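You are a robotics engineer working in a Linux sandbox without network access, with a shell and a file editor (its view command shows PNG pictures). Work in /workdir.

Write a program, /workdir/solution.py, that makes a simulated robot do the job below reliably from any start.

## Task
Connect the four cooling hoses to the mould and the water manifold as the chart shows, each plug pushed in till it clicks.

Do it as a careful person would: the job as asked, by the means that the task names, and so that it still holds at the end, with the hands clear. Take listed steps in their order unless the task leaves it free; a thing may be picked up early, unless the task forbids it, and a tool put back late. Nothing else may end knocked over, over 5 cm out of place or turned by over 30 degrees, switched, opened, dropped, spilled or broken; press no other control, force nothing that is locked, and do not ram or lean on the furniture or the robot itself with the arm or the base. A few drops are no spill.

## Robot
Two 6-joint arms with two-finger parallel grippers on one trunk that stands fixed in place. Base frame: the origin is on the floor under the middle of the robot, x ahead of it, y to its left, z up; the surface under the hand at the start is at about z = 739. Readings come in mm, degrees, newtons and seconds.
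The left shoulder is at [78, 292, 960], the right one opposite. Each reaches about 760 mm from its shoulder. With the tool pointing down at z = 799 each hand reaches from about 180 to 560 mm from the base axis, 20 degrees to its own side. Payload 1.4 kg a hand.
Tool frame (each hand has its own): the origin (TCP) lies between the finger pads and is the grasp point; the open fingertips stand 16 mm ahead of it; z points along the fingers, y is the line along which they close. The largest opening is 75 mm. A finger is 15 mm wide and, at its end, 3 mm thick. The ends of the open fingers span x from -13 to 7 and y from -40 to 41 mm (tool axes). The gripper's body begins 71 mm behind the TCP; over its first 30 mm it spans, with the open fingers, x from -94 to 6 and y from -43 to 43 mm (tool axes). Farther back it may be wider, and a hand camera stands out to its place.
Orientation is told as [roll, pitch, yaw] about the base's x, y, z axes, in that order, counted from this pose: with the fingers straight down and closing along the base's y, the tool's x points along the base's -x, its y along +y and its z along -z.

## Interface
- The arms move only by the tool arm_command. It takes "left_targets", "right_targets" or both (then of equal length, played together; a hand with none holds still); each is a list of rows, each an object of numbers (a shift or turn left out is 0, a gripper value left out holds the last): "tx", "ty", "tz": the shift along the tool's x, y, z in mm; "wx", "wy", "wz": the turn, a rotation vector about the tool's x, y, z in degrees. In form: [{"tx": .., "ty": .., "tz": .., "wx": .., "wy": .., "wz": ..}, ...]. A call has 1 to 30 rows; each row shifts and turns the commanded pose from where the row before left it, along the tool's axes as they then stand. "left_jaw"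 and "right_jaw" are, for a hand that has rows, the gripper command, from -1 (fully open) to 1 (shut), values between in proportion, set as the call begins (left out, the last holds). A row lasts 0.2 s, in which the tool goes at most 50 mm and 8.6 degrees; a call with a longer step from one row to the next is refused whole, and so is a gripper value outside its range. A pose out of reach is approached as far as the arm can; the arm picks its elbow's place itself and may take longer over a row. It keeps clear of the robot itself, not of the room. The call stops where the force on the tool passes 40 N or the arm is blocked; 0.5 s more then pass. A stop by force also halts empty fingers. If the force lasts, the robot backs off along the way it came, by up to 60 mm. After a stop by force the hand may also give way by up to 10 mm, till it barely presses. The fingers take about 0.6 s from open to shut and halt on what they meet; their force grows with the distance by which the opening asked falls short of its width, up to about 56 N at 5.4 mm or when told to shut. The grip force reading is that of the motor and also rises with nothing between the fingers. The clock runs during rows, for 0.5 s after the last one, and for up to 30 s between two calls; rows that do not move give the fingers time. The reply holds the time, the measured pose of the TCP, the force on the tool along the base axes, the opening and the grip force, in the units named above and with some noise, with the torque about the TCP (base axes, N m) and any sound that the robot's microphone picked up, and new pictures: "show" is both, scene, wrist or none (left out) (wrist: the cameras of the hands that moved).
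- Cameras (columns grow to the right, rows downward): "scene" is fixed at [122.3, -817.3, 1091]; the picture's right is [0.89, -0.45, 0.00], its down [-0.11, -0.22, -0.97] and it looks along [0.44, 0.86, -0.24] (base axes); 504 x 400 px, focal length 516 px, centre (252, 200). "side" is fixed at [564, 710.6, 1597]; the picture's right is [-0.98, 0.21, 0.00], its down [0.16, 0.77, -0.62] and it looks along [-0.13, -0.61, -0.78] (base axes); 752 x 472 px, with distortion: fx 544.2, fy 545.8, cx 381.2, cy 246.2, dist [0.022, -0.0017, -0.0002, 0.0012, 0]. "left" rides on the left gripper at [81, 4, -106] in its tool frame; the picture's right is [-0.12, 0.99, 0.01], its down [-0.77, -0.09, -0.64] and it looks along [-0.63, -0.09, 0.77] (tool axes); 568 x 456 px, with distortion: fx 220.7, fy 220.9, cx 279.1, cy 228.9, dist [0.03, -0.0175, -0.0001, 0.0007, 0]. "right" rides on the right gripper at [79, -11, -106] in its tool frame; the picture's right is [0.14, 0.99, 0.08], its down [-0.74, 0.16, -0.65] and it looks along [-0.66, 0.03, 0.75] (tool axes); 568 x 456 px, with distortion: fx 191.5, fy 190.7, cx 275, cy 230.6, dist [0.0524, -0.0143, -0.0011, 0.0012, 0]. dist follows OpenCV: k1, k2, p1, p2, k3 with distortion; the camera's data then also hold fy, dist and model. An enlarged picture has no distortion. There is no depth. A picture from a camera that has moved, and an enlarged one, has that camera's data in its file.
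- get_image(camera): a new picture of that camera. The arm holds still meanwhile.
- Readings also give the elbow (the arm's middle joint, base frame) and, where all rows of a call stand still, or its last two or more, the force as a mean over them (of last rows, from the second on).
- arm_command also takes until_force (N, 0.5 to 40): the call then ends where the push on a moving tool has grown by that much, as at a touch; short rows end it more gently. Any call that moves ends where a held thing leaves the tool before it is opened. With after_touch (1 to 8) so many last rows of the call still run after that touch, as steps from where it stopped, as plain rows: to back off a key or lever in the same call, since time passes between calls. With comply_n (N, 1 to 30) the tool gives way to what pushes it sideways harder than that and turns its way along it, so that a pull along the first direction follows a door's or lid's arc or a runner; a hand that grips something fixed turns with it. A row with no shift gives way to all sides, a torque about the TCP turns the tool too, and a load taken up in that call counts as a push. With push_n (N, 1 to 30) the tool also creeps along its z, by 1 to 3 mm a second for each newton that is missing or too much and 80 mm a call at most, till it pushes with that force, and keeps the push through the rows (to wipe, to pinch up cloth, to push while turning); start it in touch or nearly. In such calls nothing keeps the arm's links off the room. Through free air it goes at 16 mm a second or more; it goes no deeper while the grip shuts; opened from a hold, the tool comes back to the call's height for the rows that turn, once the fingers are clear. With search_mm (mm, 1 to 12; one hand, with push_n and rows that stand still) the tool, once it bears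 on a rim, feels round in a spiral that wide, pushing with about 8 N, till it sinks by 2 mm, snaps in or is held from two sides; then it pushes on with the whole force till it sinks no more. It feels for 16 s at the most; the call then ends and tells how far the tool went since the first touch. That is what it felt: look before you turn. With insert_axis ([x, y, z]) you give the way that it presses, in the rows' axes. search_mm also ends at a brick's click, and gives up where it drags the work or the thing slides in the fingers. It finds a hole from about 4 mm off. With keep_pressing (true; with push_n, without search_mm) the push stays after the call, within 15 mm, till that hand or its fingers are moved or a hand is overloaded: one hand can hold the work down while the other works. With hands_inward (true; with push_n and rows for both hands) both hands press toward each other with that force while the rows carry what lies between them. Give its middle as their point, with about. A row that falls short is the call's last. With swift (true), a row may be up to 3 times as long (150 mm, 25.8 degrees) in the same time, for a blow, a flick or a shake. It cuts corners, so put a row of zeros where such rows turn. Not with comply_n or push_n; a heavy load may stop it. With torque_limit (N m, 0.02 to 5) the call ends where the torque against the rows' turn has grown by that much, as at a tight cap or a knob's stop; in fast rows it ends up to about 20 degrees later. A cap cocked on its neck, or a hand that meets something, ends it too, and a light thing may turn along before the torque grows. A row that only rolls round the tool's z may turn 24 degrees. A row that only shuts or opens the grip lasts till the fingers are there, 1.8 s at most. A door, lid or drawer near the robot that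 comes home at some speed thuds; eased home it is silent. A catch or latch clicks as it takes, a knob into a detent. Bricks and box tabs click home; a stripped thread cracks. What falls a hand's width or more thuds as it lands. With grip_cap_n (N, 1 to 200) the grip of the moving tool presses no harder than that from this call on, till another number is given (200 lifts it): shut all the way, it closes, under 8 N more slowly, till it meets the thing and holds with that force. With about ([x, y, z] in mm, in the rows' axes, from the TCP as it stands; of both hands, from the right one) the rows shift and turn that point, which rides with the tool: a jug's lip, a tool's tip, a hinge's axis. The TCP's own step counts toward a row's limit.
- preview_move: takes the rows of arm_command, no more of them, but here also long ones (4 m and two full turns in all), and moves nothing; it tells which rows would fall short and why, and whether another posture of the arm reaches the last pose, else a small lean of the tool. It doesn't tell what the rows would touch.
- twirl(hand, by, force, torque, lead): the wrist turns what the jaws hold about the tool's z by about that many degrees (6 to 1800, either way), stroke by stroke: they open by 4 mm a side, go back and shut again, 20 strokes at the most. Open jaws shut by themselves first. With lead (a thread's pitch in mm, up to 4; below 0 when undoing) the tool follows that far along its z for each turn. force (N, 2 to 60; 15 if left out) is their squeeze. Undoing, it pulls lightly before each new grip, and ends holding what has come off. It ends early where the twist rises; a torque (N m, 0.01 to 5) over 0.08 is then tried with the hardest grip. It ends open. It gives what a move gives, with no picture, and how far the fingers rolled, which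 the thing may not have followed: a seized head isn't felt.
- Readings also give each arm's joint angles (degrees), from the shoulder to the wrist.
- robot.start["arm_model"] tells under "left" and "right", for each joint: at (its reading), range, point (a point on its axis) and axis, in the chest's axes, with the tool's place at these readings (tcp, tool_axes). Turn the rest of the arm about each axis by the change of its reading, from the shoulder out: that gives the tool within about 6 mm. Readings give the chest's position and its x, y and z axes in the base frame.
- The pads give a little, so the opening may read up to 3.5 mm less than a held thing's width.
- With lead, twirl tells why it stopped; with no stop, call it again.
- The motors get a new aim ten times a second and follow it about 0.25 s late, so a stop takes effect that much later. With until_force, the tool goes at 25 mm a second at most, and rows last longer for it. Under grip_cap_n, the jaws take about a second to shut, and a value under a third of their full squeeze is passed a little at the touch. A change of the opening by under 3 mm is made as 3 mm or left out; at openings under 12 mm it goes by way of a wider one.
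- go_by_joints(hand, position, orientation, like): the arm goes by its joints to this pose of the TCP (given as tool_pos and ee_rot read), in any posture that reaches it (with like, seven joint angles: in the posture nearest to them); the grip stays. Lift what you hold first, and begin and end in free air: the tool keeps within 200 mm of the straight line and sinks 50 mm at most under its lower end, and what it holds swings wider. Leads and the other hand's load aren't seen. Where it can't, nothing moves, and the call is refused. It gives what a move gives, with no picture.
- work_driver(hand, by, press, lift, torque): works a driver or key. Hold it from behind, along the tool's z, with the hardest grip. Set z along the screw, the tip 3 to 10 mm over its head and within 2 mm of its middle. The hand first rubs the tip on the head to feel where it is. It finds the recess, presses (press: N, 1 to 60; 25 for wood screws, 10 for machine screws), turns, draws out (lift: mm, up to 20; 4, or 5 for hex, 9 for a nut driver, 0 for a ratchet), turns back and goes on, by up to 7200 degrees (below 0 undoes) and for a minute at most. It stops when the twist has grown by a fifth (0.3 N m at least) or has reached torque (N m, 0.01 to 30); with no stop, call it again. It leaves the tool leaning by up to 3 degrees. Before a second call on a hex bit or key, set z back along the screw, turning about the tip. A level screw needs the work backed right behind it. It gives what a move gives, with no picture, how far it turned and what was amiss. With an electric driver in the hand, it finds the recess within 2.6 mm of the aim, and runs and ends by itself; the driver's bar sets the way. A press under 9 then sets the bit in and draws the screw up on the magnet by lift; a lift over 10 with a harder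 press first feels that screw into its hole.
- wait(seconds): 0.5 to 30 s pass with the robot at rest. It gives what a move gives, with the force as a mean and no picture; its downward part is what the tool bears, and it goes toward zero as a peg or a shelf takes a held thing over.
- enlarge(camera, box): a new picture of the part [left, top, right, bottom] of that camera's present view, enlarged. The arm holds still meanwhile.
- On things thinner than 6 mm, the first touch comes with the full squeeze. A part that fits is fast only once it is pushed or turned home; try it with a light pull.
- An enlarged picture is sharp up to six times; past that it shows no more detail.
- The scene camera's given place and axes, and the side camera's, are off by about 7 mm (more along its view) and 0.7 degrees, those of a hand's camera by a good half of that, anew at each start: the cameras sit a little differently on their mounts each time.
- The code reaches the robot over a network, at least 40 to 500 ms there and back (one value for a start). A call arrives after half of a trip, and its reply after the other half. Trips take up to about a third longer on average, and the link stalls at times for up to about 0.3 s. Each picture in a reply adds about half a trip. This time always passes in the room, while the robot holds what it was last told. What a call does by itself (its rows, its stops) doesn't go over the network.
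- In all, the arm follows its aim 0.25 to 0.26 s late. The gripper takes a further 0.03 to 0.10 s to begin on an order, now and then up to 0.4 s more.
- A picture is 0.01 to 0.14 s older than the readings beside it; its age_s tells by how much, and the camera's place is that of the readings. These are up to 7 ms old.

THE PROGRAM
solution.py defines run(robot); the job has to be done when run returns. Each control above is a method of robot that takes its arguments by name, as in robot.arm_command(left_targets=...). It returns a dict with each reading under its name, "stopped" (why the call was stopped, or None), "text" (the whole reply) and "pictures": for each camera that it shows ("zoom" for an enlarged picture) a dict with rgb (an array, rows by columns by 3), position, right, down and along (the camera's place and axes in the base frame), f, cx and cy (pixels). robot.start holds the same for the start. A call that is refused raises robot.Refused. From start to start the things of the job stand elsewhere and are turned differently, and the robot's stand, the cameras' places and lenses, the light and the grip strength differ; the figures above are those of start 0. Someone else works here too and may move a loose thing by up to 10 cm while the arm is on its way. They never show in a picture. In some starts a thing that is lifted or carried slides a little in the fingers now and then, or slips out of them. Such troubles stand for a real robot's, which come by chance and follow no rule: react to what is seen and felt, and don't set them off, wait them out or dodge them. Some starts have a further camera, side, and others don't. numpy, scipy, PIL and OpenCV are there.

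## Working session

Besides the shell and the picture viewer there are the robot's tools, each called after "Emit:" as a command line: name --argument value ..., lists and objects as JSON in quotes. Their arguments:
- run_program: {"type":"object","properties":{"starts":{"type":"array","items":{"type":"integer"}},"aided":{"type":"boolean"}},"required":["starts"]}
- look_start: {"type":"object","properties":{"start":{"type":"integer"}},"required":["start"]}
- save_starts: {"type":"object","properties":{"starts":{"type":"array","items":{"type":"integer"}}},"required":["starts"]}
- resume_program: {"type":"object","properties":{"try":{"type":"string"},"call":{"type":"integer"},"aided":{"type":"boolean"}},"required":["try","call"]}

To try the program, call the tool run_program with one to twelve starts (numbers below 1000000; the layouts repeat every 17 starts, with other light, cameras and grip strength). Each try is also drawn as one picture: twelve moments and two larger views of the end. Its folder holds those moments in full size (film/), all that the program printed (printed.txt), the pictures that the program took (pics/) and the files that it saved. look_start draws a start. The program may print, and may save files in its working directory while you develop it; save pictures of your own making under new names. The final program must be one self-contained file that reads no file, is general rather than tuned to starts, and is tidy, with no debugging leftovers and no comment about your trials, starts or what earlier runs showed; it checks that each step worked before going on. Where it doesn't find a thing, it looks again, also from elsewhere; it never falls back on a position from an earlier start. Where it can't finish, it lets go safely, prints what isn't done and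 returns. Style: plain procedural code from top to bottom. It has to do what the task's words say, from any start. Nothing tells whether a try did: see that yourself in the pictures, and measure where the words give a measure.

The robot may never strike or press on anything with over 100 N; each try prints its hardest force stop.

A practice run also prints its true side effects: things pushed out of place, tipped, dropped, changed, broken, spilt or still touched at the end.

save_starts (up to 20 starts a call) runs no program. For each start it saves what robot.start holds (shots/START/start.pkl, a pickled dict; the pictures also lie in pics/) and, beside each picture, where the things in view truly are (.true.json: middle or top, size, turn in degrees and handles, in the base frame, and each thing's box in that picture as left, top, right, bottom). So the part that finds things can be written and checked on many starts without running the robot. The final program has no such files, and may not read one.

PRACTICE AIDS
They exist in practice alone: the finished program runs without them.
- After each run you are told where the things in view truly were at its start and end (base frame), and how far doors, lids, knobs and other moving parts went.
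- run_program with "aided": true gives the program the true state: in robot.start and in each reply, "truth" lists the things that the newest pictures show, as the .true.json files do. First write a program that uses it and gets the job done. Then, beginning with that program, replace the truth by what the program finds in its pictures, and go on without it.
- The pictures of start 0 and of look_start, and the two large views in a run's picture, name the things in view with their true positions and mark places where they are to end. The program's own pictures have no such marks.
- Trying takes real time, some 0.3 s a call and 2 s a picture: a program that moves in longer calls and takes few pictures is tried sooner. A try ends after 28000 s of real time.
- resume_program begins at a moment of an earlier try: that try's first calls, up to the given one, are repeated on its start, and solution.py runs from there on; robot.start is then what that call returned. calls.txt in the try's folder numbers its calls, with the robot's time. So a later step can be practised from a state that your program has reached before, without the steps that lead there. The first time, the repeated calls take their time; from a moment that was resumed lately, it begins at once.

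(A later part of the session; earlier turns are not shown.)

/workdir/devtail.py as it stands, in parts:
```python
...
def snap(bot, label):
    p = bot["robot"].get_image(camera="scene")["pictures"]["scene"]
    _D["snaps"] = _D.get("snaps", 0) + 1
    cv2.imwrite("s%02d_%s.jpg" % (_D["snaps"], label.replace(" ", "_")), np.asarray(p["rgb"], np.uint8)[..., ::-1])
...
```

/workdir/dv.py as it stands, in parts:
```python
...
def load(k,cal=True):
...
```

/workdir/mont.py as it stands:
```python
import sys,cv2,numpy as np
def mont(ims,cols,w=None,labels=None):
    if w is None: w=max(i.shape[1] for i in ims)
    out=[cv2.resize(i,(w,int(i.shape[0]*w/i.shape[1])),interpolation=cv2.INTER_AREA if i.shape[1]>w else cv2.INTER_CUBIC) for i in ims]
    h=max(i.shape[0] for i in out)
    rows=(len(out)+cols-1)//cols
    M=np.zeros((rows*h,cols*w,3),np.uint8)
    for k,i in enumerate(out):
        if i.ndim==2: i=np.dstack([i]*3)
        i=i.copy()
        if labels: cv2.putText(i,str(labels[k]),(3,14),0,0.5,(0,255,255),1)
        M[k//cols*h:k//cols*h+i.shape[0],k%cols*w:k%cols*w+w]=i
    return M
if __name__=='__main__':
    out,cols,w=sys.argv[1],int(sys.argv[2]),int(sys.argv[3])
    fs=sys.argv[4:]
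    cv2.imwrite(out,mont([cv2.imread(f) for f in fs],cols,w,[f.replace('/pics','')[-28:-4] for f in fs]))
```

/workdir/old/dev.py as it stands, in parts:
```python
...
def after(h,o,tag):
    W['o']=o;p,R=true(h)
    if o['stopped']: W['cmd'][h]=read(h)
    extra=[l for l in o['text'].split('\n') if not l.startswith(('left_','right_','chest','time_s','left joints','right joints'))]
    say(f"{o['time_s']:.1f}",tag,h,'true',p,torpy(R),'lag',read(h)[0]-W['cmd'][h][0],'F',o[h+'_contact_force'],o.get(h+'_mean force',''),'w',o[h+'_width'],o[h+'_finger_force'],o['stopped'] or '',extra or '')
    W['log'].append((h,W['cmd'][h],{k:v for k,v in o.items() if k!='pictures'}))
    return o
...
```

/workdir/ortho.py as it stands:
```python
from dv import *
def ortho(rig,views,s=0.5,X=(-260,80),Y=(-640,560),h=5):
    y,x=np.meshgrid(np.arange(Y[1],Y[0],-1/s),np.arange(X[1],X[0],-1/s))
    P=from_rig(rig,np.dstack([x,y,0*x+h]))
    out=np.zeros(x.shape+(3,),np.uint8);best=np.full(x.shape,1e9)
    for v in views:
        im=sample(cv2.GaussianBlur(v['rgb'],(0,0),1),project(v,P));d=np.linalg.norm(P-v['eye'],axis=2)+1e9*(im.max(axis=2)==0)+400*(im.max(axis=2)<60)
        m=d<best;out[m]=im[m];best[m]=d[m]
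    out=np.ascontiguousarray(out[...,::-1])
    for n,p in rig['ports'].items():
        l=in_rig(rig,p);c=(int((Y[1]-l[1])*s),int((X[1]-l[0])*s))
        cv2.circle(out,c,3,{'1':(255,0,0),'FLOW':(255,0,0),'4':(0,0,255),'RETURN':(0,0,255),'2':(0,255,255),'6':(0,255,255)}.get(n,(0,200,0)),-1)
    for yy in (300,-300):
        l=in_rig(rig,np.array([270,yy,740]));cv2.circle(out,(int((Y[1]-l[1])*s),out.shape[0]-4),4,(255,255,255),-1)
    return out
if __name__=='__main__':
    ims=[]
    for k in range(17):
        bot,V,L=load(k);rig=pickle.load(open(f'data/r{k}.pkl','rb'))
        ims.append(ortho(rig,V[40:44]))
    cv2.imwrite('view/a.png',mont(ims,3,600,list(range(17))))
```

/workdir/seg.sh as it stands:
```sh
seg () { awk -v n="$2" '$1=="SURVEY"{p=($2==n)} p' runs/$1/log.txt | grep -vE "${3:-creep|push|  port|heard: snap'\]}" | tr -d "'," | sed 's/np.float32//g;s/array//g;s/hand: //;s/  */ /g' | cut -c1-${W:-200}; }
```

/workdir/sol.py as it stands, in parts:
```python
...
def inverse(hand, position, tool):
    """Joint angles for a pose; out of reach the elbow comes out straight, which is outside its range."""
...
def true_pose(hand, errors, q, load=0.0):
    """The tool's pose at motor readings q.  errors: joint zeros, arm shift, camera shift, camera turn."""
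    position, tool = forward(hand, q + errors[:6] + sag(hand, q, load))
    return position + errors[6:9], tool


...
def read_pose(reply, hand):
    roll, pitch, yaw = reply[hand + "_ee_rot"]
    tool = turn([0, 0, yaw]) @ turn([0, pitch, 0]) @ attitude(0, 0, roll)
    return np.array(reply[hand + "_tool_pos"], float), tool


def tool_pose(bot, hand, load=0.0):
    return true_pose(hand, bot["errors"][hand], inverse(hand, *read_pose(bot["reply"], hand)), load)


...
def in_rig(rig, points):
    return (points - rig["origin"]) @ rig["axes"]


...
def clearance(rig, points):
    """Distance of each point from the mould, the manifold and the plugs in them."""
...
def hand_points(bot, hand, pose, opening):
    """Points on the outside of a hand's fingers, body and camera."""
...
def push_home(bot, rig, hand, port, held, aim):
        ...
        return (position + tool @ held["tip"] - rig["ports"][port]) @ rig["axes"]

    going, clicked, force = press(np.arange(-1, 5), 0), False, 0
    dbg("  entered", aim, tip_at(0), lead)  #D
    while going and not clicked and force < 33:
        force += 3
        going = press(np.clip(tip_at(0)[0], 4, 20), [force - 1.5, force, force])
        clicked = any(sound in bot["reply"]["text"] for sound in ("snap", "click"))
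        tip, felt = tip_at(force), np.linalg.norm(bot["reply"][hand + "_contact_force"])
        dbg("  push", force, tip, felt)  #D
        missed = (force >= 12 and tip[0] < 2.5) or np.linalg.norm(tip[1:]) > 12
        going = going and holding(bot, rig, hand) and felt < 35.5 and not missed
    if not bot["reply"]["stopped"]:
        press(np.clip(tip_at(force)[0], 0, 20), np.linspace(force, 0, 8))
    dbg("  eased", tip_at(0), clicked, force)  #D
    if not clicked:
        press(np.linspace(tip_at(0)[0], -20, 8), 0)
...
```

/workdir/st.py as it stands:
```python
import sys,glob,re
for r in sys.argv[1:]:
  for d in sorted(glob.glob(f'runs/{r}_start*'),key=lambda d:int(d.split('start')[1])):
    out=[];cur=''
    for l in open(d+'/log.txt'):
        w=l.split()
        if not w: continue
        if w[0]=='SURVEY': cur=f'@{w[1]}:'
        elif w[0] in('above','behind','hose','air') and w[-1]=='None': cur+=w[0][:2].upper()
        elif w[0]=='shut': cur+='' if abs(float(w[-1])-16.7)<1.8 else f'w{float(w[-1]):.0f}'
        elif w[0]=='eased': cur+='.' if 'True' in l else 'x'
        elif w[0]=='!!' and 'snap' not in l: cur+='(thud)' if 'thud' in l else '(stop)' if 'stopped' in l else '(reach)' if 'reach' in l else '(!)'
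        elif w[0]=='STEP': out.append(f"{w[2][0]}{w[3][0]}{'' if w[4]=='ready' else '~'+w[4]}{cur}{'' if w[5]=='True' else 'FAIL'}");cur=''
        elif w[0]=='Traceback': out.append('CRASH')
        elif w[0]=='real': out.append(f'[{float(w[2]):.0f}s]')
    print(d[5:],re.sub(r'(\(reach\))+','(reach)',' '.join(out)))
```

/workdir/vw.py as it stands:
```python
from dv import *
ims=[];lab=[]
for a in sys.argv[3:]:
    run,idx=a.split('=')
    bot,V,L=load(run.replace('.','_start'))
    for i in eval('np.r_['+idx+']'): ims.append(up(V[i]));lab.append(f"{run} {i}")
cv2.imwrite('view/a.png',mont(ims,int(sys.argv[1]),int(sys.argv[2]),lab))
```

Emit:
run_program --starts '[0,2,3,4,5,6,8,15]' --aided true

```text
start 0: the program ran to its end; ended at 833 s after 591 calls; force stops 0; side effects: none; picture: runs/018_start0/film.png
truly, at the start (base frame, mm): blue hose middle [311.0, 59.0, 744.0]; blue hose plug middle [349.0, 340.0, 748.0], turned -16.0 degrees; blue hose plug middle [307.0, -226.0, 748.0], turned -180.0 degrees; red hose middle [389.0, 82.0, 744.0]; red hose plug middle [412.0, 356.0, 748.0], turned -4.0 degrees; red hose plug middle [363.0, -192.0, 748.0], turned 167.0 degrees; yellow hose middle [457.0, 258.0, 745.0]; yellow hose plug middle [455.0, 404.0, 748.0], turned -164.0 degrees; yellow hose plug middle [421.0, 112.0, 748.0], turned -14.0 degrees; green hose middle [445.0, -163.0, 745.0]; green hose plug middle [456.0, -22.0, 748.0], turned 177.0 degrees; green hose plug middle [450.0, -303.0, 748.0], turned 7.0 degrees
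truly, at the end (base frame, mm): blue hose middle [352.0, 56.0, 781.0]; blue hose plug middle [483.0, 226.0, 819.0], turned -93.0 degrees; blue hose plug middle [465.0, -120.0, 786.0], turned -129.0 degrees; red hose middle [365.0, -4.0, 765.0]; red hose plug middle [480.0, 184.0, 778.0], turned -88.0 degrees; red hose plug middle [461.0, -193.0, 787.0], turned -125.0 degrees; yellow hose middle [398.0, 84.0, 783.0]; yellow hose plug middle [472.0, 19.0, 778.0], turned -93.0 degrees; yellow hose plug middle [479.0, 143.0, 818.0], turned -151.0 degrees; green hose middle [395.0, 80.0, 797.0]; green hose plug middle [477.0, 102.0, 779.0], turned 87.0 degrees; green hose plug middle [474.0, 59.0, 818.0], turned 90.0 degrees
Connected: {'2': 'yellow', '6': 'yellow', '3': 'green', '5': 'green', 'FLOW': 'blue', 'RETURN': 'red', '4': 'red', '1': 'blue'}

start 2: the program ran to its end; ended at 497 s after 256 calls; force stops 0; side effects: none; picture: runs/018_start2/film.png
truly, at the start (base frame, mm): blue hose middle [363.0, 164.0, 749.0]; blue hose plug middle [299.0, 440.0, 751.0], turned 13.0 degrees; blue hose plug middle [421.0, -115.0, 752.0], turned -148.0 degrees; red hose middle [400.0, -12.0, 747.0]; red hose plug middle [397.0, 263.0, 751.0], turned -1.0 degrees; red hose plug middle [408.0, -286.0, 751.0], turned 178.0 degrees; yellow hose middle [465.0, 298.0, 748.0]; yellow hose plug middle [475.0, 436.0, 751.0], turned -159.0 degrees; yellow hose plug middle [454.0, 153.0, 751.0], turned -1.0 degrees; green hose middle [345.0, -82.0, 748.0]; green hose plug middle [342.0, 57.0, 751.0], turned 6.0 degrees; green hose plug middle [331.0, -221.0, 751.0], turned 177.0 degrees; cooling chart middle [817.0, -158.0, 883.0], turned -80.0 degrees
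truly, at the end (base frame, mm): blue hose middle [363.0, 164.0, 749.0]; blue hose plug middle [300.0, 441.0, 751.0], turned 13.0 degrees; blue hose plug middle [417.0, -115.0, 752.0], turned -148.0 degrees; red hose middle [400.0, -12.0, 747.0]; red hose plug middle [397.0, 263.0, 751.0], turned -1.0 degrees; red hose plug middle [408.0, -286.0, 751.0], turned 3.0 degrees; yellow hose middle [334.0, 195.0, 776.0]; yellow hose plug middle [471.0, 194.0, 819.0], turned 82.0 degrees; yellow hose plug middle [224.0, 167.0, 691.0], turned -149.0 degrees; green hose middle [420.0, -73.0, 756.0]; green hose plug middle [360.0, 50.0, 753.0], turned 25.0 degrees; green hose plug middle [445.0, -210.0, 751.0], turned -171.0 degrees
Connected: {'2': 'yellow'}

start 3: the program ran to its end; ended at 776 s after 506 calls; force stops 0; side effects: none; picture: runs/018_start3/film.png
truly, at the start (base frame, mm): blue hose middle [337.0, 101.0, 736.0]; blue hose plug middle [370.0, 384.0, 741.0], turned -9.0 degrees; blue hose plug middle [308.0, -183.0, 741.0], turned -4.0 degrees; red hose middle [383.0, -12.0, 737.0]; red hose plug middle [446.0, 254.0, 741.0], turned -20.0 degrees; red hose plug middle [348.0, -283.0, 741.0], turned -11.0 degrees; yellow hose middle [492.0, 270.0, 738.0]; yellow hose plug middle [554.0, 408.0, 741.0], turned -30.0 degrees; yellow hose plug middle [445.0, 125.0, 741.0], turned 165.0 degrees; green hose middle [445.0, -141.0, 738.0]; green hose plug middle [474.0, -2.0, 741.0], turned 168.0 degrees; green hose plug middle [414.0, -279.0, 741.0], turned -16.0 degrees
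truly, at the end (base frame, mm): blue hose middle [327.0, 72.0, 746.0]; blue hose plug middle [345.0, 341.0, 741.0], turned -18.0 degrees; blue hose plug middle [465.0, -111.0, 778.0], turned 140.0 degrees; red hose middle [362.0, 15.0, 737.0]; red hose plug middle [423.0, 281.0, 741.0], turned -17.0 degrees; red hose plug middle [351.0, -253.0, 741.0], turned -180.0 degrees; yellow hose middle [398.0, 96.0, 776.0]; yellow hose plug middle [480.0, 153.0, 809.0], turned -79.0 degrees; yellow hose plug middle [473.0, 30.0, 770.0], turned -158.0 degrees; green hose middle [396.0, 92.0, 789.0]; green hose plug middle [478.0, 112.0, 771.0], turned 87.0 degrees; green hose plug middle [475.0, 70.0, 809.0], turned 132.0 degrees
Connected: {'2': 'yellow', '6': 'yellow', '3': 'green', '5': 'green', 'FLOW': 'blue'}

start 4: the program ran to its end; ended at 962 s after 593 calls; force stops 0; side effects: none; picture: runs/018_start4/film.png
truly, at the start (base frame, mm): blue hose middle [331.0, 20.0, 749.0]; blue hose plug middle [318.0, 302.0, 754.0], turned -4.0 degrees; blue hose plug middle [390.0, -255.0, 754.0], turned -163.0 degrees; red hose middle [470.0, -117.0, 751.0]; red hose plug middle [477.0, 157.0, 755.0], turned -82.0 degrees; red hose plug middle [459.0, -391.0, 754.0], turned 9.0 degrees; yellow hose middle [468.0, 78.0, 750.0]; yellow hose plug middle [507.0, 223.0, 754.0], turned 162.0 degrees; yellow hose plug middle [428.0, -68.0, 754.0], turned -13.0 degrees; green hose middle [425.0, -260.0, 750.0]; green hose plug middle [421.0, -121.0, 754.0], turned 18.0 degrees; green hose plug middle [420.0, -399.0, 754.0], turned 5.0 degrees
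truly, at the end (base frame, mm): blue hose middle [353.0, -62.0, 783.0]; blue hose plug middle [480.0, 107.0, 820.0], turned -92.0 degrees; blue hose plug middle [469.0, -236.0, 789.0], turned -101.0 degrees; red hose middle [366.0, -120.0, 767.0]; red hose plug middle [479.0, 67.0, 782.0], turned -88.0 degrees; red hose plug middle [465.0, -306.0, 789.0], turned -119.0 degrees; yellow hose middle [396.0, -27.0, 789.0]; yellow hose plug middle [473.0, -91.0, 782.0], turned 83.0 degrees; yellow hose plug middle [477.0, 28.0, 819.0], turned 94.0 degrees; green hose middle [396.0, -29.0, 803.0]; green hose plug middle [476.0, -11.0, 783.0], turned 93.0 degrees; green hose plug middle [475.0, -52.0, 820.0], turned 105.0 degrees
Connected: {'2': 'yellow', '6': 'yellow', '3': 'green', '5': 'green', 'FLOW': 'blue', 'RETURN': 'red', '4': 'red', '1': 'blue'}

start 5: the program ran to its end; ended at 756 s after 490 calls; force stops 0; side effects: none; picture: runs/018_start5/film.png
truly, at the start (base frame, mm): blue hose middle [449.0, 94.0, 745.0]; blue hose plug middle [450.0, 372.0, 742.0], turned -169.0 degrees; blue hose plug middle [367.0, -171.0, 742.0], turned -36.0 degrees; red hose middle [360.0, -10.0, 738.0]; red hose plug middle [371.0, 263.0, 742.0], turned 6.0 degrees; red hose plug middle [344.0, -283.0, 742.0], turned 7.0 degrees; yellow hose middle [481.0, 138.0, 739.0]; yellow hose plug middle [503.0, 286.0, 742.0], turned -5.0 degrees; yellow hose plug middle [430.0, -3.0, 742.0], turned 154.0 degrees; green hose middle [435.0, -166.0, 739.0]; green hose plug middle [403.0, -31.0, 742.0], turned 92.0 degrees; green hose plug middle [438.0, -297.0, 742.0], turned -22.0 degrees
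truly, at the end (base frame, mm): blue hose middle [417.0, 47.0, 738.0]; blue hose plug middle [449.0, 328.0, 742.0], turned -8.0 degrees; blue hose plug middle [408.0, -234.0, 742.0], turned 179.0 degrees; red hose middle [367.0, -13.0, 738.0]; red hose plug middle [397.0, 258.0, 742.0], turned -4.0 degrees; red hose plug middle [343.0, -283.0, 742.0], turned 180.0 degrees; yellow hose middle [412.0, 9.0, 770.0]; yellow hose plug middle [491.0, 62.0, 807.0], turned -32.0 degrees; yellow hose plug middle [485.0, -55.0, 770.0], turned 101.0 degrees; green hose middle [411.0, 3.0, 784.0]; green hose plug middle [487.0, -17.0, 807.0], turned -82.0 degrees; green hose plug middle [489.0, 23.0, 771.0], turned -93.0 degrees
Connected: {'2': 'yellow', '6': 'yellow', '3': 'green', '5': 'green'}

start 6: the program ran to its end; ended at 1048 s after 752 calls; force stops 1, the hardest at 40 N; side effects: none; picture: runs/018_start6/film.png
truly, at the start (base frame, mm): blue hose middle [349.0, -17.0, 747.0]; blue hose plug middle [359.0, 267.0, 752.0], turned 11.0 degrees; blue hose plug middle [303.0, -297.0, 752.0], turned -12.0 degrees; red hose middle [388.0, -174.0, 747.0]; red hose plug middle [406.0, 100.0, 752.0], turned -10.0 degrees; red hose plug middle [401.0, -448.0, 752.0], turned -179.0 degrees; yellow hose middle [486.0, 106.0, 748.0]; yellow hose plug middle [479.0, 251.0, 752.0], turned 19.0 degrees; yellow hose plug middle [464.0, -42.0, 752.0], turned 172.0 degrees; green hose middle [467.0, -405.0, 752.0]; green hose plug middle [458.0, -266.0, 752.0], turned -179.0 degrees; green hose plug middle [479.0, -533.0, 752.0], turned -36.0 degrees
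truly, at the end (base frame, mm): blue hose middle [381.0, -144.0, 775.0]; blue hose plug middle [511.0, 22.0, 820.0], turned 73.0 degrees; blue hose plug middle [470.0, -322.0, 789.0], turned 86.0 degrees; red hose middle [376.0, -193.0, 765.0]; red hose plug middle [506.0, -20.0, 781.0], turned 80.0 degrees; red hose plug middle [461.0, -394.0, 789.0], turned 88.0 degrees; yellow hose middle [440.0, -126.0, 774.0]; yellow hose plug middle [486.0, -182.0, 782.0], turned -109.0 degrees; yellow hose plug middle [501.0, -60.0, 820.0], turned -105.0 degrees; green hose middle [415.0, -119.0, 804.0]; green hose plug middle [491.0, -143.0, 821.0], turned 85.0 degrees; green hose plug middle [496.0, -101.0, 781.0], turned 84.0 degrees
Connected: {'2': 'yellow', '6': 'yellow', '3': 'green', '5': 'green', 'FLOW': 'blue', 'RETURN': 'red', '4': 'red', '1': 'blue'}

start 8: the program ran to its end; ended at 640 s after 363 calls; force stops 0; side effects: none; picture: runs/018_start8/film.png
truly, at the start (base frame, mm): blue hose middle [386.0, 143.0, 737.0]; blue hose plug middle [352.0, 423.0, 741.0], turned 36.0 degrees; blue hose plug middle [407.0, -140.0, 741.0], turned 14.0 degrees; red hose middle [438.0, 107.0, 737.0]; red hose plug middle [413.0, 380.0, 741.0], turned 4.0 degrees; red hose plug middle [475.0, -164.0, 741.0], turned 17.0 degrees; yellow hose middle [500.0, 441.0, 738.0]; yellow hose plug middle [501.0, 591.0, 741.0], turned 2.0 degrees; yellow hose plug middle [489.0, 291.0, 741.0], turned 176.0 degrees; green hose middle [525.0, -77.0, 738.0]; green hose plug middle [458.0, 37.0, 741.0], turned 45.0 degrees; green hose plug middle [551.0, -212.0, 741.0], turned -172.0 degrees
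truly, at the end (base frame, mm): blue hose middle [390.0, 204.0, 737.0]; blue hose plug middle [403.0, 486.0, 741.0], turned -6.0 degrees; blue hose plug middle [406.0, -78.0, 741.0], turned -171.0 degrees; red hose middle [437.0, 107.0, 737.0]; red hose plug middle [411.0, 380.0, 741.0], turned 2.0 degrees; red hose plug middle [474.0, -164.0, 741.0], turned 9.0 degrees; yellow hose middle [460.0, 186.0, 781.0]; yellow hose plug middle [545.0, 139.0, 770.0], turned 103.0 degrees; yellow hose plug middle [532.0, 256.0, 806.0], turned 112.0 degrees; green hose middle [444.0, 232.0, 743.0]; green hose plug middle [455.0, 365.0, 742.0], turned -48.0 degrees; green hose plug middle [395.0, 103.0, 742.0], turned -148.0 degrees
Connected: {'2': 'yellow', '6': 'yellow'}

start 15: the program ran to its end; ended at 1000 s after 626 calls; force stops 1, the hardest at 121 N; side effects: none; picture: runs/018_start15/film.png
truly, at the start (base frame, mm): blue hose middle [275.0, 121.0, 725.0]; blue hose plug middle [270.0, 400.0, 748.0], turned 133.0 degrees; blue hose plug middle [328.0, -154.0, 745.0], turned 17.0 degrees; red hose middle [393.0, 8.0, 741.0]; red hose plug middle [411.0, 277.0, 745.0], turned 173.0 degrees; red hose plug middle [377.0, -258.0, 745.0], turned -19.0 degrees; yellow hose middle [450.0, 323.0, 742.0]; yellow hose plug middle [425.0, 454.0, 745.0], turned 23.0 degrees; yellow hose plug middle [456.0, 186.0, 745.0], turned 12.0 degrees; green hose middle [438.0, -66.0, 742.0]; green hose plug middle [446.0, 76.0, 745.0], turned 179.0 degrees; green hose plug middle [425.0, -207.0, 745.0], turned -5.0 degrees
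truly, at the end (base frame, mm): blue hose middle [339.0, 80.0, 751.0]; blue hose plug middle [346.0, 347.0, 745.0], turned -19.0 degrees; blue hose plug middle [491.0, -90.0, 783.0], turned -92.0 degrees; red hose middle [355.0, 37.0, 749.0]; red hose plug middle [473.0, 214.0, 776.0], turned 96.0 degrees; red hose plug middle [389.0, -215.0, 745.0], turned 8.0 degrees; yellow hose middle [405.0, 103.0, 774.0]; yellow hose plug middle [483.0, 49.0, 775.0], turned 88.0 degrees; yellow hose plug middle [475.0, 173.0, 814.0], turned 109.0 degrees; green hose middle [399.0, 100.0, 796.0]; green hose plug middle [478.0, 132.0, 776.0], turned -157.0 degrees; green hose plug middle [480.0, 89.0, 815.0], turned 100.0 degrees
Connected: {'2': 'yellow', '6': 'yellow', '3': 'green', '5': 'green', 'FLOW': 'blue', '4': 'red'}
```

```bash
cd /workdir; python3 st.py 018
```

```text
018_start0 2l@50:. 6l~fetch@60:. 3r@76:. 5r~fetch@86:. 1l~lay@100: Fl@107:. Rl~lay@117:ABFAIL Rr~lay@122: Rr@129:. 4l@139:. 1l@149:. [969s]
018_start2 5l~lay@50:ABFAIL 5r~lay@55: 2l~lay@62: 2l@69:. 6l~fetch@79:FAIL 6l~fetch@86:FAIL 6l@93:ABFAIL 6r~lay@98:w0FAIL [497s]
018_start3 2l@50:. 6l~fetch@60:. 3l~lay@74: 3l@81:. 5r~fetch@91:. Fl@107:. 4l~lay@117: Rl~lay@124:w0FAIL Rr~lay@131:(reach)FAIL Rl~lay@136:(reach) Rr@143:(reach)AB(reach)FAIL Rl~lay@148:ABFAIL [832s]
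018_start4 2l@52:. 6l~fetch@62:. 3r@76:. 5r~fetch@86:. 1l~lay@100: Fr@107:. Rr~lay@117: 4l~lay@124: Rr@131:. 4l@141:. 1l@151:. [1049s]
018_start5 2l@50:. 6l~fetch@60:. 3r~lay@74: 3r~lay@81: 3r~lay@88:w0FAIL 3r@95:. 5r~fetch@105:. 4l~lay@123: Fr~lay@130: Fr~lay@137: Fl~lay@144:ABFAIL [866s]
018_start6 1l~lay@52: 2l@59:. 6r~fetch@69:. 3r@83:. 5r~fetch@93:(reach)(thud)FAIL 5r~fetch@102:x(stop)xx. Fr~lay@127: Fr@134:. Rr@144:. 4r@154:. 1r@164:(stop)x. [1245s]
018_start8 2l@51:. 6l~fetch@61:. 1l~lay@75: 5r~lay@82: 5l~lay@89:FAIL 5r~lay@94: 5l~lay@101:w0FAIL 5r~lay@108: 5l~lay@115: [701s]
018_start15 1l~lay@50: Fl~lay@57: 2l~lay@64:(stop)FAIL 2l@70:. 6l~fetch@80:. 3l@94:. 5r~fetch@104:x(thud)FAIL 5r@126:. Fr@136:. Rr~lay@146: 4l@153:. Rl~lay@163:ABFAIL Rr~lay@168: [1125s]
```

```bash
cd /workdir && . ./seg.sh; W=260; seg 018_start15 64; python3 hist.py 4 018.15=0:4,9:13; cat hist.py
```

```text
from ortho import *
ims=[];lab=[]
for a in sys.argv[2:]:
    run,_,idx=a.partition('=');run=run.replace('.','_start')
    bot,V,L=load(run);rig=L['notes']['rig']
    S=[int(l.split()[1]) for l in open(f'runs/{run}/log.txt') if l.startswith('SURVEY')]
    for n in (eval(f'S[{idx}]') if idx else S):
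        ims.append(ortho(rig,V[n:n+4],0.42,(-280,40),(-520,400),12));lab.append(f'{a.split("=")[0]} @{n}')
cv2.imwrite('view/a.png',mont(ims,int(sys.argv[1]),None,lab))./seg.sh: line 1: unexpected EOF while looking for matching `"'
bash: seg: command not found
Traceback (most recent call last):
  File "/workdir/hist.py", line 7, in <module>
    for n in (eval(f'S[{idx}]') if idx else S):
              ~~~~^^^^^^^^^^^^^
  File "<string>", line 1, in <module>
TypeError: list indices must be integers or slices, not tuple
```

View /workdir/view/a.png

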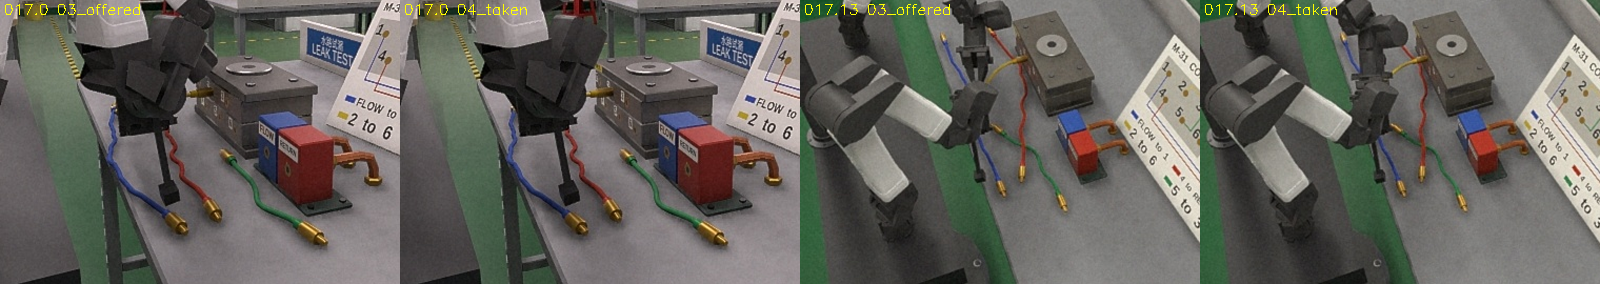

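```bash
cd /workdir && cat > seg.sh <<'E'
seg () { awk -v n="$2" '$1=="SURVEY"{p=($2==n)} p' runs/${1/./_start}/log.txt | tr -d "'," | grep -vE "${3:-creep|push|  port|heard: snap.$}" | sed 's/np.float32//g;s/array//g;s/hand: //;s/  */ /g;s/\(\.[0-9][0-9]\)[0-9]*/\1/g' | cut -c1-${W:-230}; }
E
sed -i "s/for n in (eval(f'S\[{idx}\]') if idx else S):/for n in ([S[i] for i in eval(f'np.r_[{idx}]') if i<len(S)] if idx else S):/" hist.py
. ./seg.sh; seg 018.15 64; python3 hist.py 4 018.15=0:4,9:13
```

```text
SURVEY 64 call 120 [(b -119 260 9 86 98) (y -50 305 9 114 98) (r -141 -403 10 -110 96) (g -51 -73 9 86 92) (y -35 35 9 -79 92) (b -65 -306 9 -77 89) (r -74 130 9 84 88) (g -91 -357 9 -96 86)]
options [(0 2 l True 305) (3 2 l True 35) (13 2 l False 305) (14 6 l True 305) (17 2 l False 35) (18 6 l True 35)]
 above 68 [(([-58.5 332.2 10.8]) [(1.0)])]
 behind 69 [-58.9 333.1 7.3] 2.59 0.98 0.76 [0 35.0 0 44.0 7 30]
 !! t 193.6 call 137 [stopped in row 4 (left hand): the force on the tool passed its limit at 121 N (the readings are from after the stop); the commanded pose is now the measured one]
STEP - 2 left lay False
```

View /workdir/view/a.png

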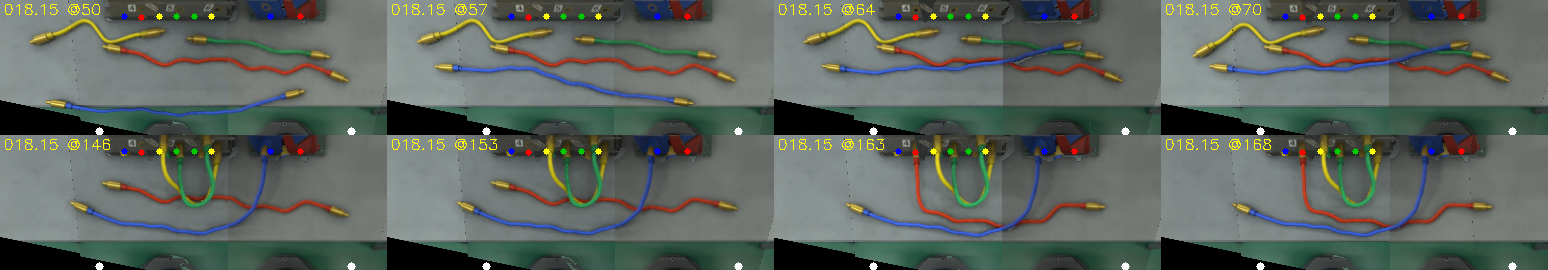

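```bash
cd /workdir && . ./seg.sh; seg 018.15 64 xx | grep creep; cat > tr.py <<'E'
from dv import *
bot,V,L=load(sys.argv[1].replace('.','_start'));rig=L['notes']['rig'];h=sys.argv[2]
for c,o in L['trace']:
    if float(sys.argv[3])<=o['time_s']<=float(sys.argv[4]) and h in c:
        bot['reply']=o;p,R=tool_pose(bot,h);pc,Rc=true_pose(h,bot['errors'][h],inverse(h,*c[h]))
        print(o['time_s'],inverse(h,*read_pose(o,h)).round(),in_rig(rig,p),'cmd',in_rig(rig,pc),o[h+'_contact_force'],o[h+'_width'],o[h+'_finger_force'])
E
python3 tr.py 018.15 left 185 196; python3 vw.py 2 400 018.15=68,69
```

```text
 creep 47 [ 7.1 -4.6 17.9]
 creep 38 [ 7.8 -5.5 24.2]
 creep 30 [ 9.6 -8. 24.6]
 creep 23 [11.8 -8.8 26.4]
 creep 22.7 [13.5 -8.2 22.2]
 creep 22.4 [16.7 -7.7 18.2]
 creep 22.1 [18. -5. 12.9]
 creep 21.8 [19.7 -2.4 8. ]
 creep 21.5 [19.4 -2.9 2.8]
 creep 21.2 [19.1 1. 1.1]
186.2 [  13.   39.   96.   47.  -30. -101.] [-31.3 282.   60. ] cmd [-58.7 304.6  20.7] [-3.4, 0.3, 21.3] 29.5 0.0
187.4 [  14.   38.   97.   44.  -28. -100.] [-28.6 282.7  55.7] cmd [-64.  310.5  14.8] [-3.9, -0.6, 22.9] 29.5 0.1
188.7 [ 15.  38.  99.  41. -27. -99.] [-27.5 285.6  50. ] cmd [-69.3 316.2   8.9] [-2.4, -2.7, 23.3] 29.5 0.1
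190.0 [ 15.  38. 101.  37. -26. -99.] [-26.1 288.3  44.8] cmd [-74.8 320.    3. ] [-2.9, -2.8, 25.2] 29.5 0.1
191.2 [ 16.  38. 102.  35. -24. -99.] [-26.7 288.3  39.3] cmd [-80.3 322.   -2.6] [-3.8, -0.7, 25.2] 29.5 0.1
192.3 [ 17.  38. 103.  33. -24. -98.] [-27.1 292.1  37.2] cmd [-85.8 324.3  -4.5] [-1.5, -1.7, 24.9] 29.5 0.0
193.6 [ 16.  40. 105.  30. -30. -98.] [-34.8 306.3  18.8] cmd [-91.8 325.  -30.1] [0.2, -0.2, 0.7] 29.5 0.1
195.9 [ 17.  40. 104.  30. -30. -99.] [-34.6 308.6  19.6] cmd [-34.9 306.4  18.7] [0.1, -1.3, -0.6] 35.6 0.1
```

View /workdir/view/a.png

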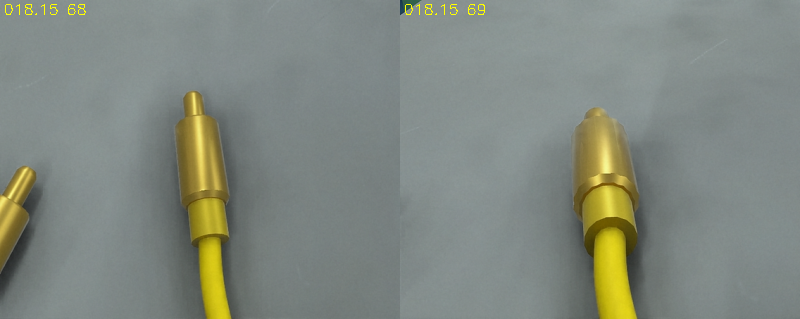

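```bash
cd /workdir && python3 - <<'E'
from dv import *
bot,V,L=load('018_start15');rig=dict(L['notes']['rig'],seated={});h='left'
print(rig['size'],bot['mount'][h][0])
for c,o in L['trace']:
    if 176<=o['time_s']<=193 and h in c:
        bot['reply']=o;p,R=tool_pose(bot,h);cam=p+R@bot['mount'][h][0]
        print(o['time_s'],in_rig(rig,cam),clearance(rig,cam[None]),clearance(rig,hand_points(bot,h,(p,R),30)).min().round(1),o[h+'_contact_force'])
import glob,re
M=[]
for f in glob.glob('runs/018_*/log.txt'):
    if '15' in f: continue
    for l in open(f):
        if 'creep' in l:
            v=[float(x) for x in re.findall(r'-?\d+\.?\d*',l)];M.append((v[0],np.linalg.norm(v[1:])))
M=np.array(M)
for g in (47,38,30,23,28,21,15,11,8,5.5,3.5): print(g,np.percentile(M[M[:,0]==g,1],[50,90,97,100]),end='; ')
E
python3 -c "
import cv2
im=cv2.imread('runs/017_start0/s03_offered.jpg');im2=cv2.imread('runs/014_start0/s01_show_2.jpg')
cv2.imwrite('view/a.png',cv2.resize(cv2.hconcat([im[230:330,120:220],im2[150:250,60:160]]),None,fx=4,fy=4,interpolation=cv2.INTER_CUBIC))"
```

```text
1.039378808328415 [  84.1    6.6 -107.3]
178.2 [  0.4 156.7 119.1] [8.5] -3.3 [0.0, 1.6, 7.1]
179.4 [  0.2 158.6 119. ] [10.1] -2.4 [-0.9, -0.7, 2.7]
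180.5 [  0.5 157.5 118.1] [8.7] -3.1 [-2.2, 1.6, 8.4]
181.8 [  0.7 157.7 117.5] [8.6] -3.3 [-1.0, 0.1, 10.9]
183.4 [  0.7 157.8 116. ] [8.3] -3.8 [-5.7, 2.5, 15.9]
184.9 [  0.4 158.9 115.4] [9.3] -3.6 [-4.4, 0.1, 19.8]
186.2 [  0.3 160.9 114.4] [11.2] -4.1 [-3.4, 0.3, 21.3]
187.4 [  0.5 162.6 113.7] [12.9] -4.3 [-3.9, -0.6, 22.9]
188.7 [  0.6 166.9 111.3] [17.2] -5.5 [-2.4, -2.7, 23.3]
190.0 [  0.8 170.7 108.7] [21.1] -2.8 [-2.9, -2.8, 25.2]
191.2 [  0.1 172.7 106.7] [23.] -0.9 [-3.8, -0.7, 25.2]
192.3 [ -0.7 176.1 104.1] [26.4] 2.5 [-1.5, -1.7, 24.9]
47 [ 3.3  5.4 18.4 21.2]; 38 [ 3.6  7.  18.4 22.6]; 30 [ 1.8  4.1 12.4 18.8]; 23 [ 1.   3.1  7.1 14.7]; 28 [ 7.5 19.1 19.8 21.4]; 21 [ 6.  16.4 18.4 20. ]; 15 [ 2.2 13.  14.8 17.4]; 11 [ 1.5 11.1 13.3 14.5]; 8 [ 1.2 10.2 11.9 12.7]; 5.5 [ 1.1  8.1 11.6 12.4]; 3.5 [ 1.2  6.4 10.6 12.1]; 
```

View /workdir/view/a.png

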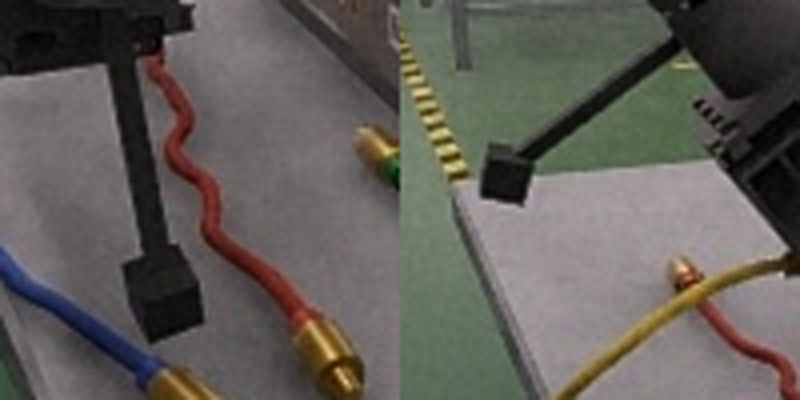

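```bash
cd /workdir && . ./seg.sh; W=170; seg 018.2 50; seg 018.2 79; seg 018.2 86 | tail -5; seg 018.2 93 | head -3; python3 vw.py 4 400 018.2=54,83,84,85
```

```text
SURVEY 50 call 68 [(g -197 -380 10 -95 99) (r -127 -452 9 -90 99) (b -164 284 9 103 98) (r -84 97 10 89 98) (y 10 261 9 113 97) (g -157 -103 9 95 95) (b -97 -283 9 -80 93
options [(-15 5 l False -380) (-15 5 r False -380) (-15 3 l False -380) (-15 3 r False -380) (13 2 l False 261) (17 2 l False -18)]
 above 54 None
STEP - 5 left lay False
SURVEY 79 call 181 [(r -126 -451 9 -90 99) (b -163 284 9 103 98) (g -83 -379 9 -84 97) (r -84 97 10 89 97) (g -141 -110 9 122 94) (b -101 -283 10 -83 87) (y -47 17 9 -9 5
options [(7 6 l True 20) (20 6 r True 20) (26 3 l True -379) (27 5 l True -379) (30 3 r True -379) (31 5 r True -379)]
 hose 83 28 (([-194.3 80. 22.4]) 30 30 184)
 astride 85 [-0.8 -1.8 -0.8]
 gripped 0.0
STEP - 6 left fetch False
options [(19 6 l True 20) (26 3 l True -380) (27 5 l True -380) (28 6 r True 20) (29 3 r True -380) (31 5 r True -380)]
 hose 90 28 (([-188.4 79.7 27.4]) 20 30 176)
 astride 92 [ 0.5 -1.3 -0.5]
 gripped 0.0
STEP - 6 left fetch False
SURVEY 93 call 219 [(r -126 -451 9 -90 99) (g -83 -379 9 -85 98) (r -83 97 10 89 98) (b -163 285 9 103 98) (g -140 -112 9 121 95) (b -101 -282 10 -82 86) (y -56 19 9 -17 
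options [(11 6 l True 19) (20 6 r True 19) (26 3 l True -379) (26 5 l True -379) (31 6 l True 20) (36 6 r True 20)]
 above 97 None
```

View /workdir/view/a.png

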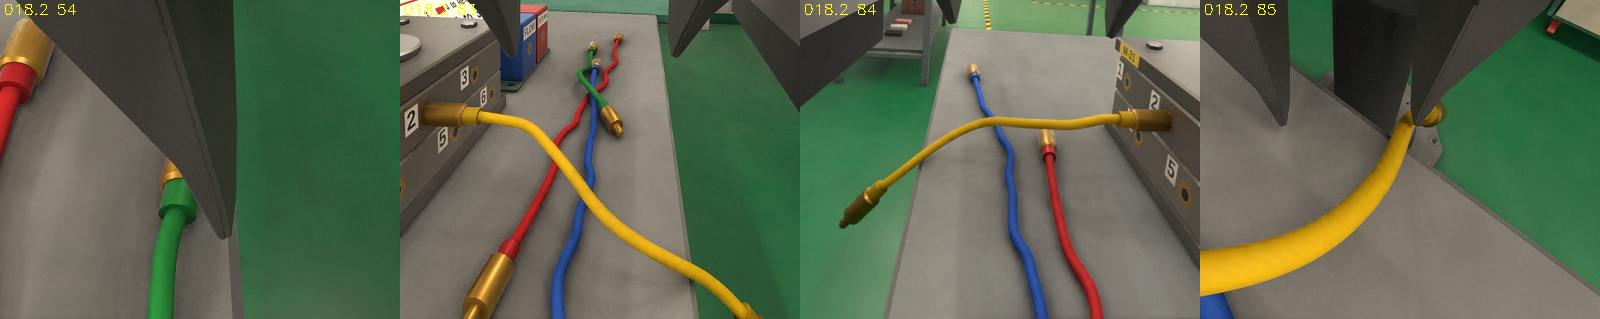

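```bash
cd /workdir && . ./seg.sh; W=190; for n in 117 124 131 136; do seg 018.3 $n; done; python3 hist.py 4 018.3=2,6,7,9 018.5=2:6,7:11 018.8=3:9 018.4=4,7
```

```text
SURVEY 117 call 384 [(b -157 206 9 70 100) (r -123 -420 10 -102 99) (r -56 118 9 68 98) (y -13 -117 9 166 48) (y -50 84 9 35 48) (y -73 -1 9 22 48) (y -93 41 9 -128 48) (y -43 9 9 -171 48)]
options [(-12 4 l False 118) (-2 4 r False 118) (15 RETURN r False -420) (18 RETURN l False -420) (27 4 l True 118) (51 1 l True 206)]
 above 121 [(([-46.4 144.3 9.9]) [(0.99)])]
 behind 122 [-46.2 145.1 7.2] 1.61 0.97 0.78 [0 33 0 34 7 30]
 shut 123 [-0.3 1.8 0.2] [ 0. -0.2 1.3] 17.0
 lay at [-80. 179.8 9.7] 87.1 7
STEP - 4 left lay True
SURVEY 124 call 410 [(b -157 206 9 70 100) (r -79 175 9 86 99) (r -133 -368 10 -107 98) (y -14 -117 9 164 48) (y -60 3 9 -164 48)]
options [(15 RETURN l False -368) (17 RETURN r False -368) (26 4 l True 175) (40 4 l False 175) (51 1 l True 206) (65 1 l False 206)]
 above 128 [(([-139.3 -398.5 10.2]) [(0.92)])]
 behind 129 [-139.2 -396.5 11.8] 2.35 0.92 0.53 [0 33 0 34 7 30]
 shut 130 [-15.8 1.8 -19.2] [-15.8 1.8 -19.2] 0.0
STEP - RETURN left lay False
 !! t 687.7 call 435 [stopped in row 8 (left hand): the arm was blocked (arm near the other arm); the commanded pose is now the measured one]
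SURVEY 131 call 439 [(r -133 -368 9 -106 99)]
options [(24 RETURN r False -368) (28 RETURN l False -368)]
 !! t 691.9 call 440 [left hand out of reach approached as far as the arm can: row 1 (row 1: joint 3 4 at its end (1 is at the shoulder); short by 35.0 mm and 5.0 degrees)]
 !! t 695.6 call 441 [right hand out of reach approached as far as the arm can: row 15 (row 15: the arm would meet the other arm; short by 7.0 mm and 6.0 degrees)]
 above 135 [(([-138.8 -393. 11.2]) [(1.0)])]
 !! t 697.4 call 443 [right hand out of reach approached as far as the arm can: row 3 (row 3: the arm would meet the other arm; short by 2.0 mm and 7.0 degrees)]
 !! t 698.4 call 444 [left hand out of reach approached as far as the arm can: row 1 (row 1: joint 3 4 at its end (1 is at the shoulder); short by 35.0 mm and 5.0 degrees)]
 !! t 700.8 call 446 [right hand out of reach approached as far as the arm can: row 1 (row 1: the arm would meet the other arm; short by 6.0 mm and 0.0 degrees)]
 !! t 701.6 call 447 [right hand out of reach approached as far as the arm can: row 1 (row 1: the arm would meet the other arm; short by 12.0 mm and 0.0 degrees)]
STEP - RETURN right lay False
 !! t 702.8 call 449 [left hand out of reach approached as far as the arm can: row 1 (row 1: joint 3 4 at its end (1 is at the shoulder); short by 34.0 mm and 8.0 degrees) right hand out of 
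SURVEY 136 call 453 [(r -132 -367 9 -108 100)]
options [(35 RETURN l False -367) (37 RETURN r False -367)]
 !! t 710.3 call 455 [left hand out of reach approached as far as the arm can: row 1 (row 1: joint 3 4 at its end (1 is at the shoulder); short by 22.0 mm and 8.0 degrees)]
 above 140 [(([-138.1 -398.6 10.3]) [(0.91)])]
 behind 141 [-137.8 -396.1 11.5] 1.56 0.89 0.82 [0 33 0 34 7 30]
 shut 142 [-1.8 2.6 1.5] [-2.2 3.5 1.3] 17.6
 lay at [-120. -390. 9.7] -82.9 7
 !! t 734.3 call 472 [left hand out of reach approached as far as the arm can: row 3 (row 3: joint 3 at its end (1 is at the shoulder); short by 11.0 mm and 0.0 degrees)]
STEP - RETURN left lay True
 !! t 737.9 call 475 [left hand out of reach approached as far as the arm can: row 1 (row 1: joint 3 at its end (1 is at the shoulder); short by 23.0 mm and 4.0 degrees)]
```

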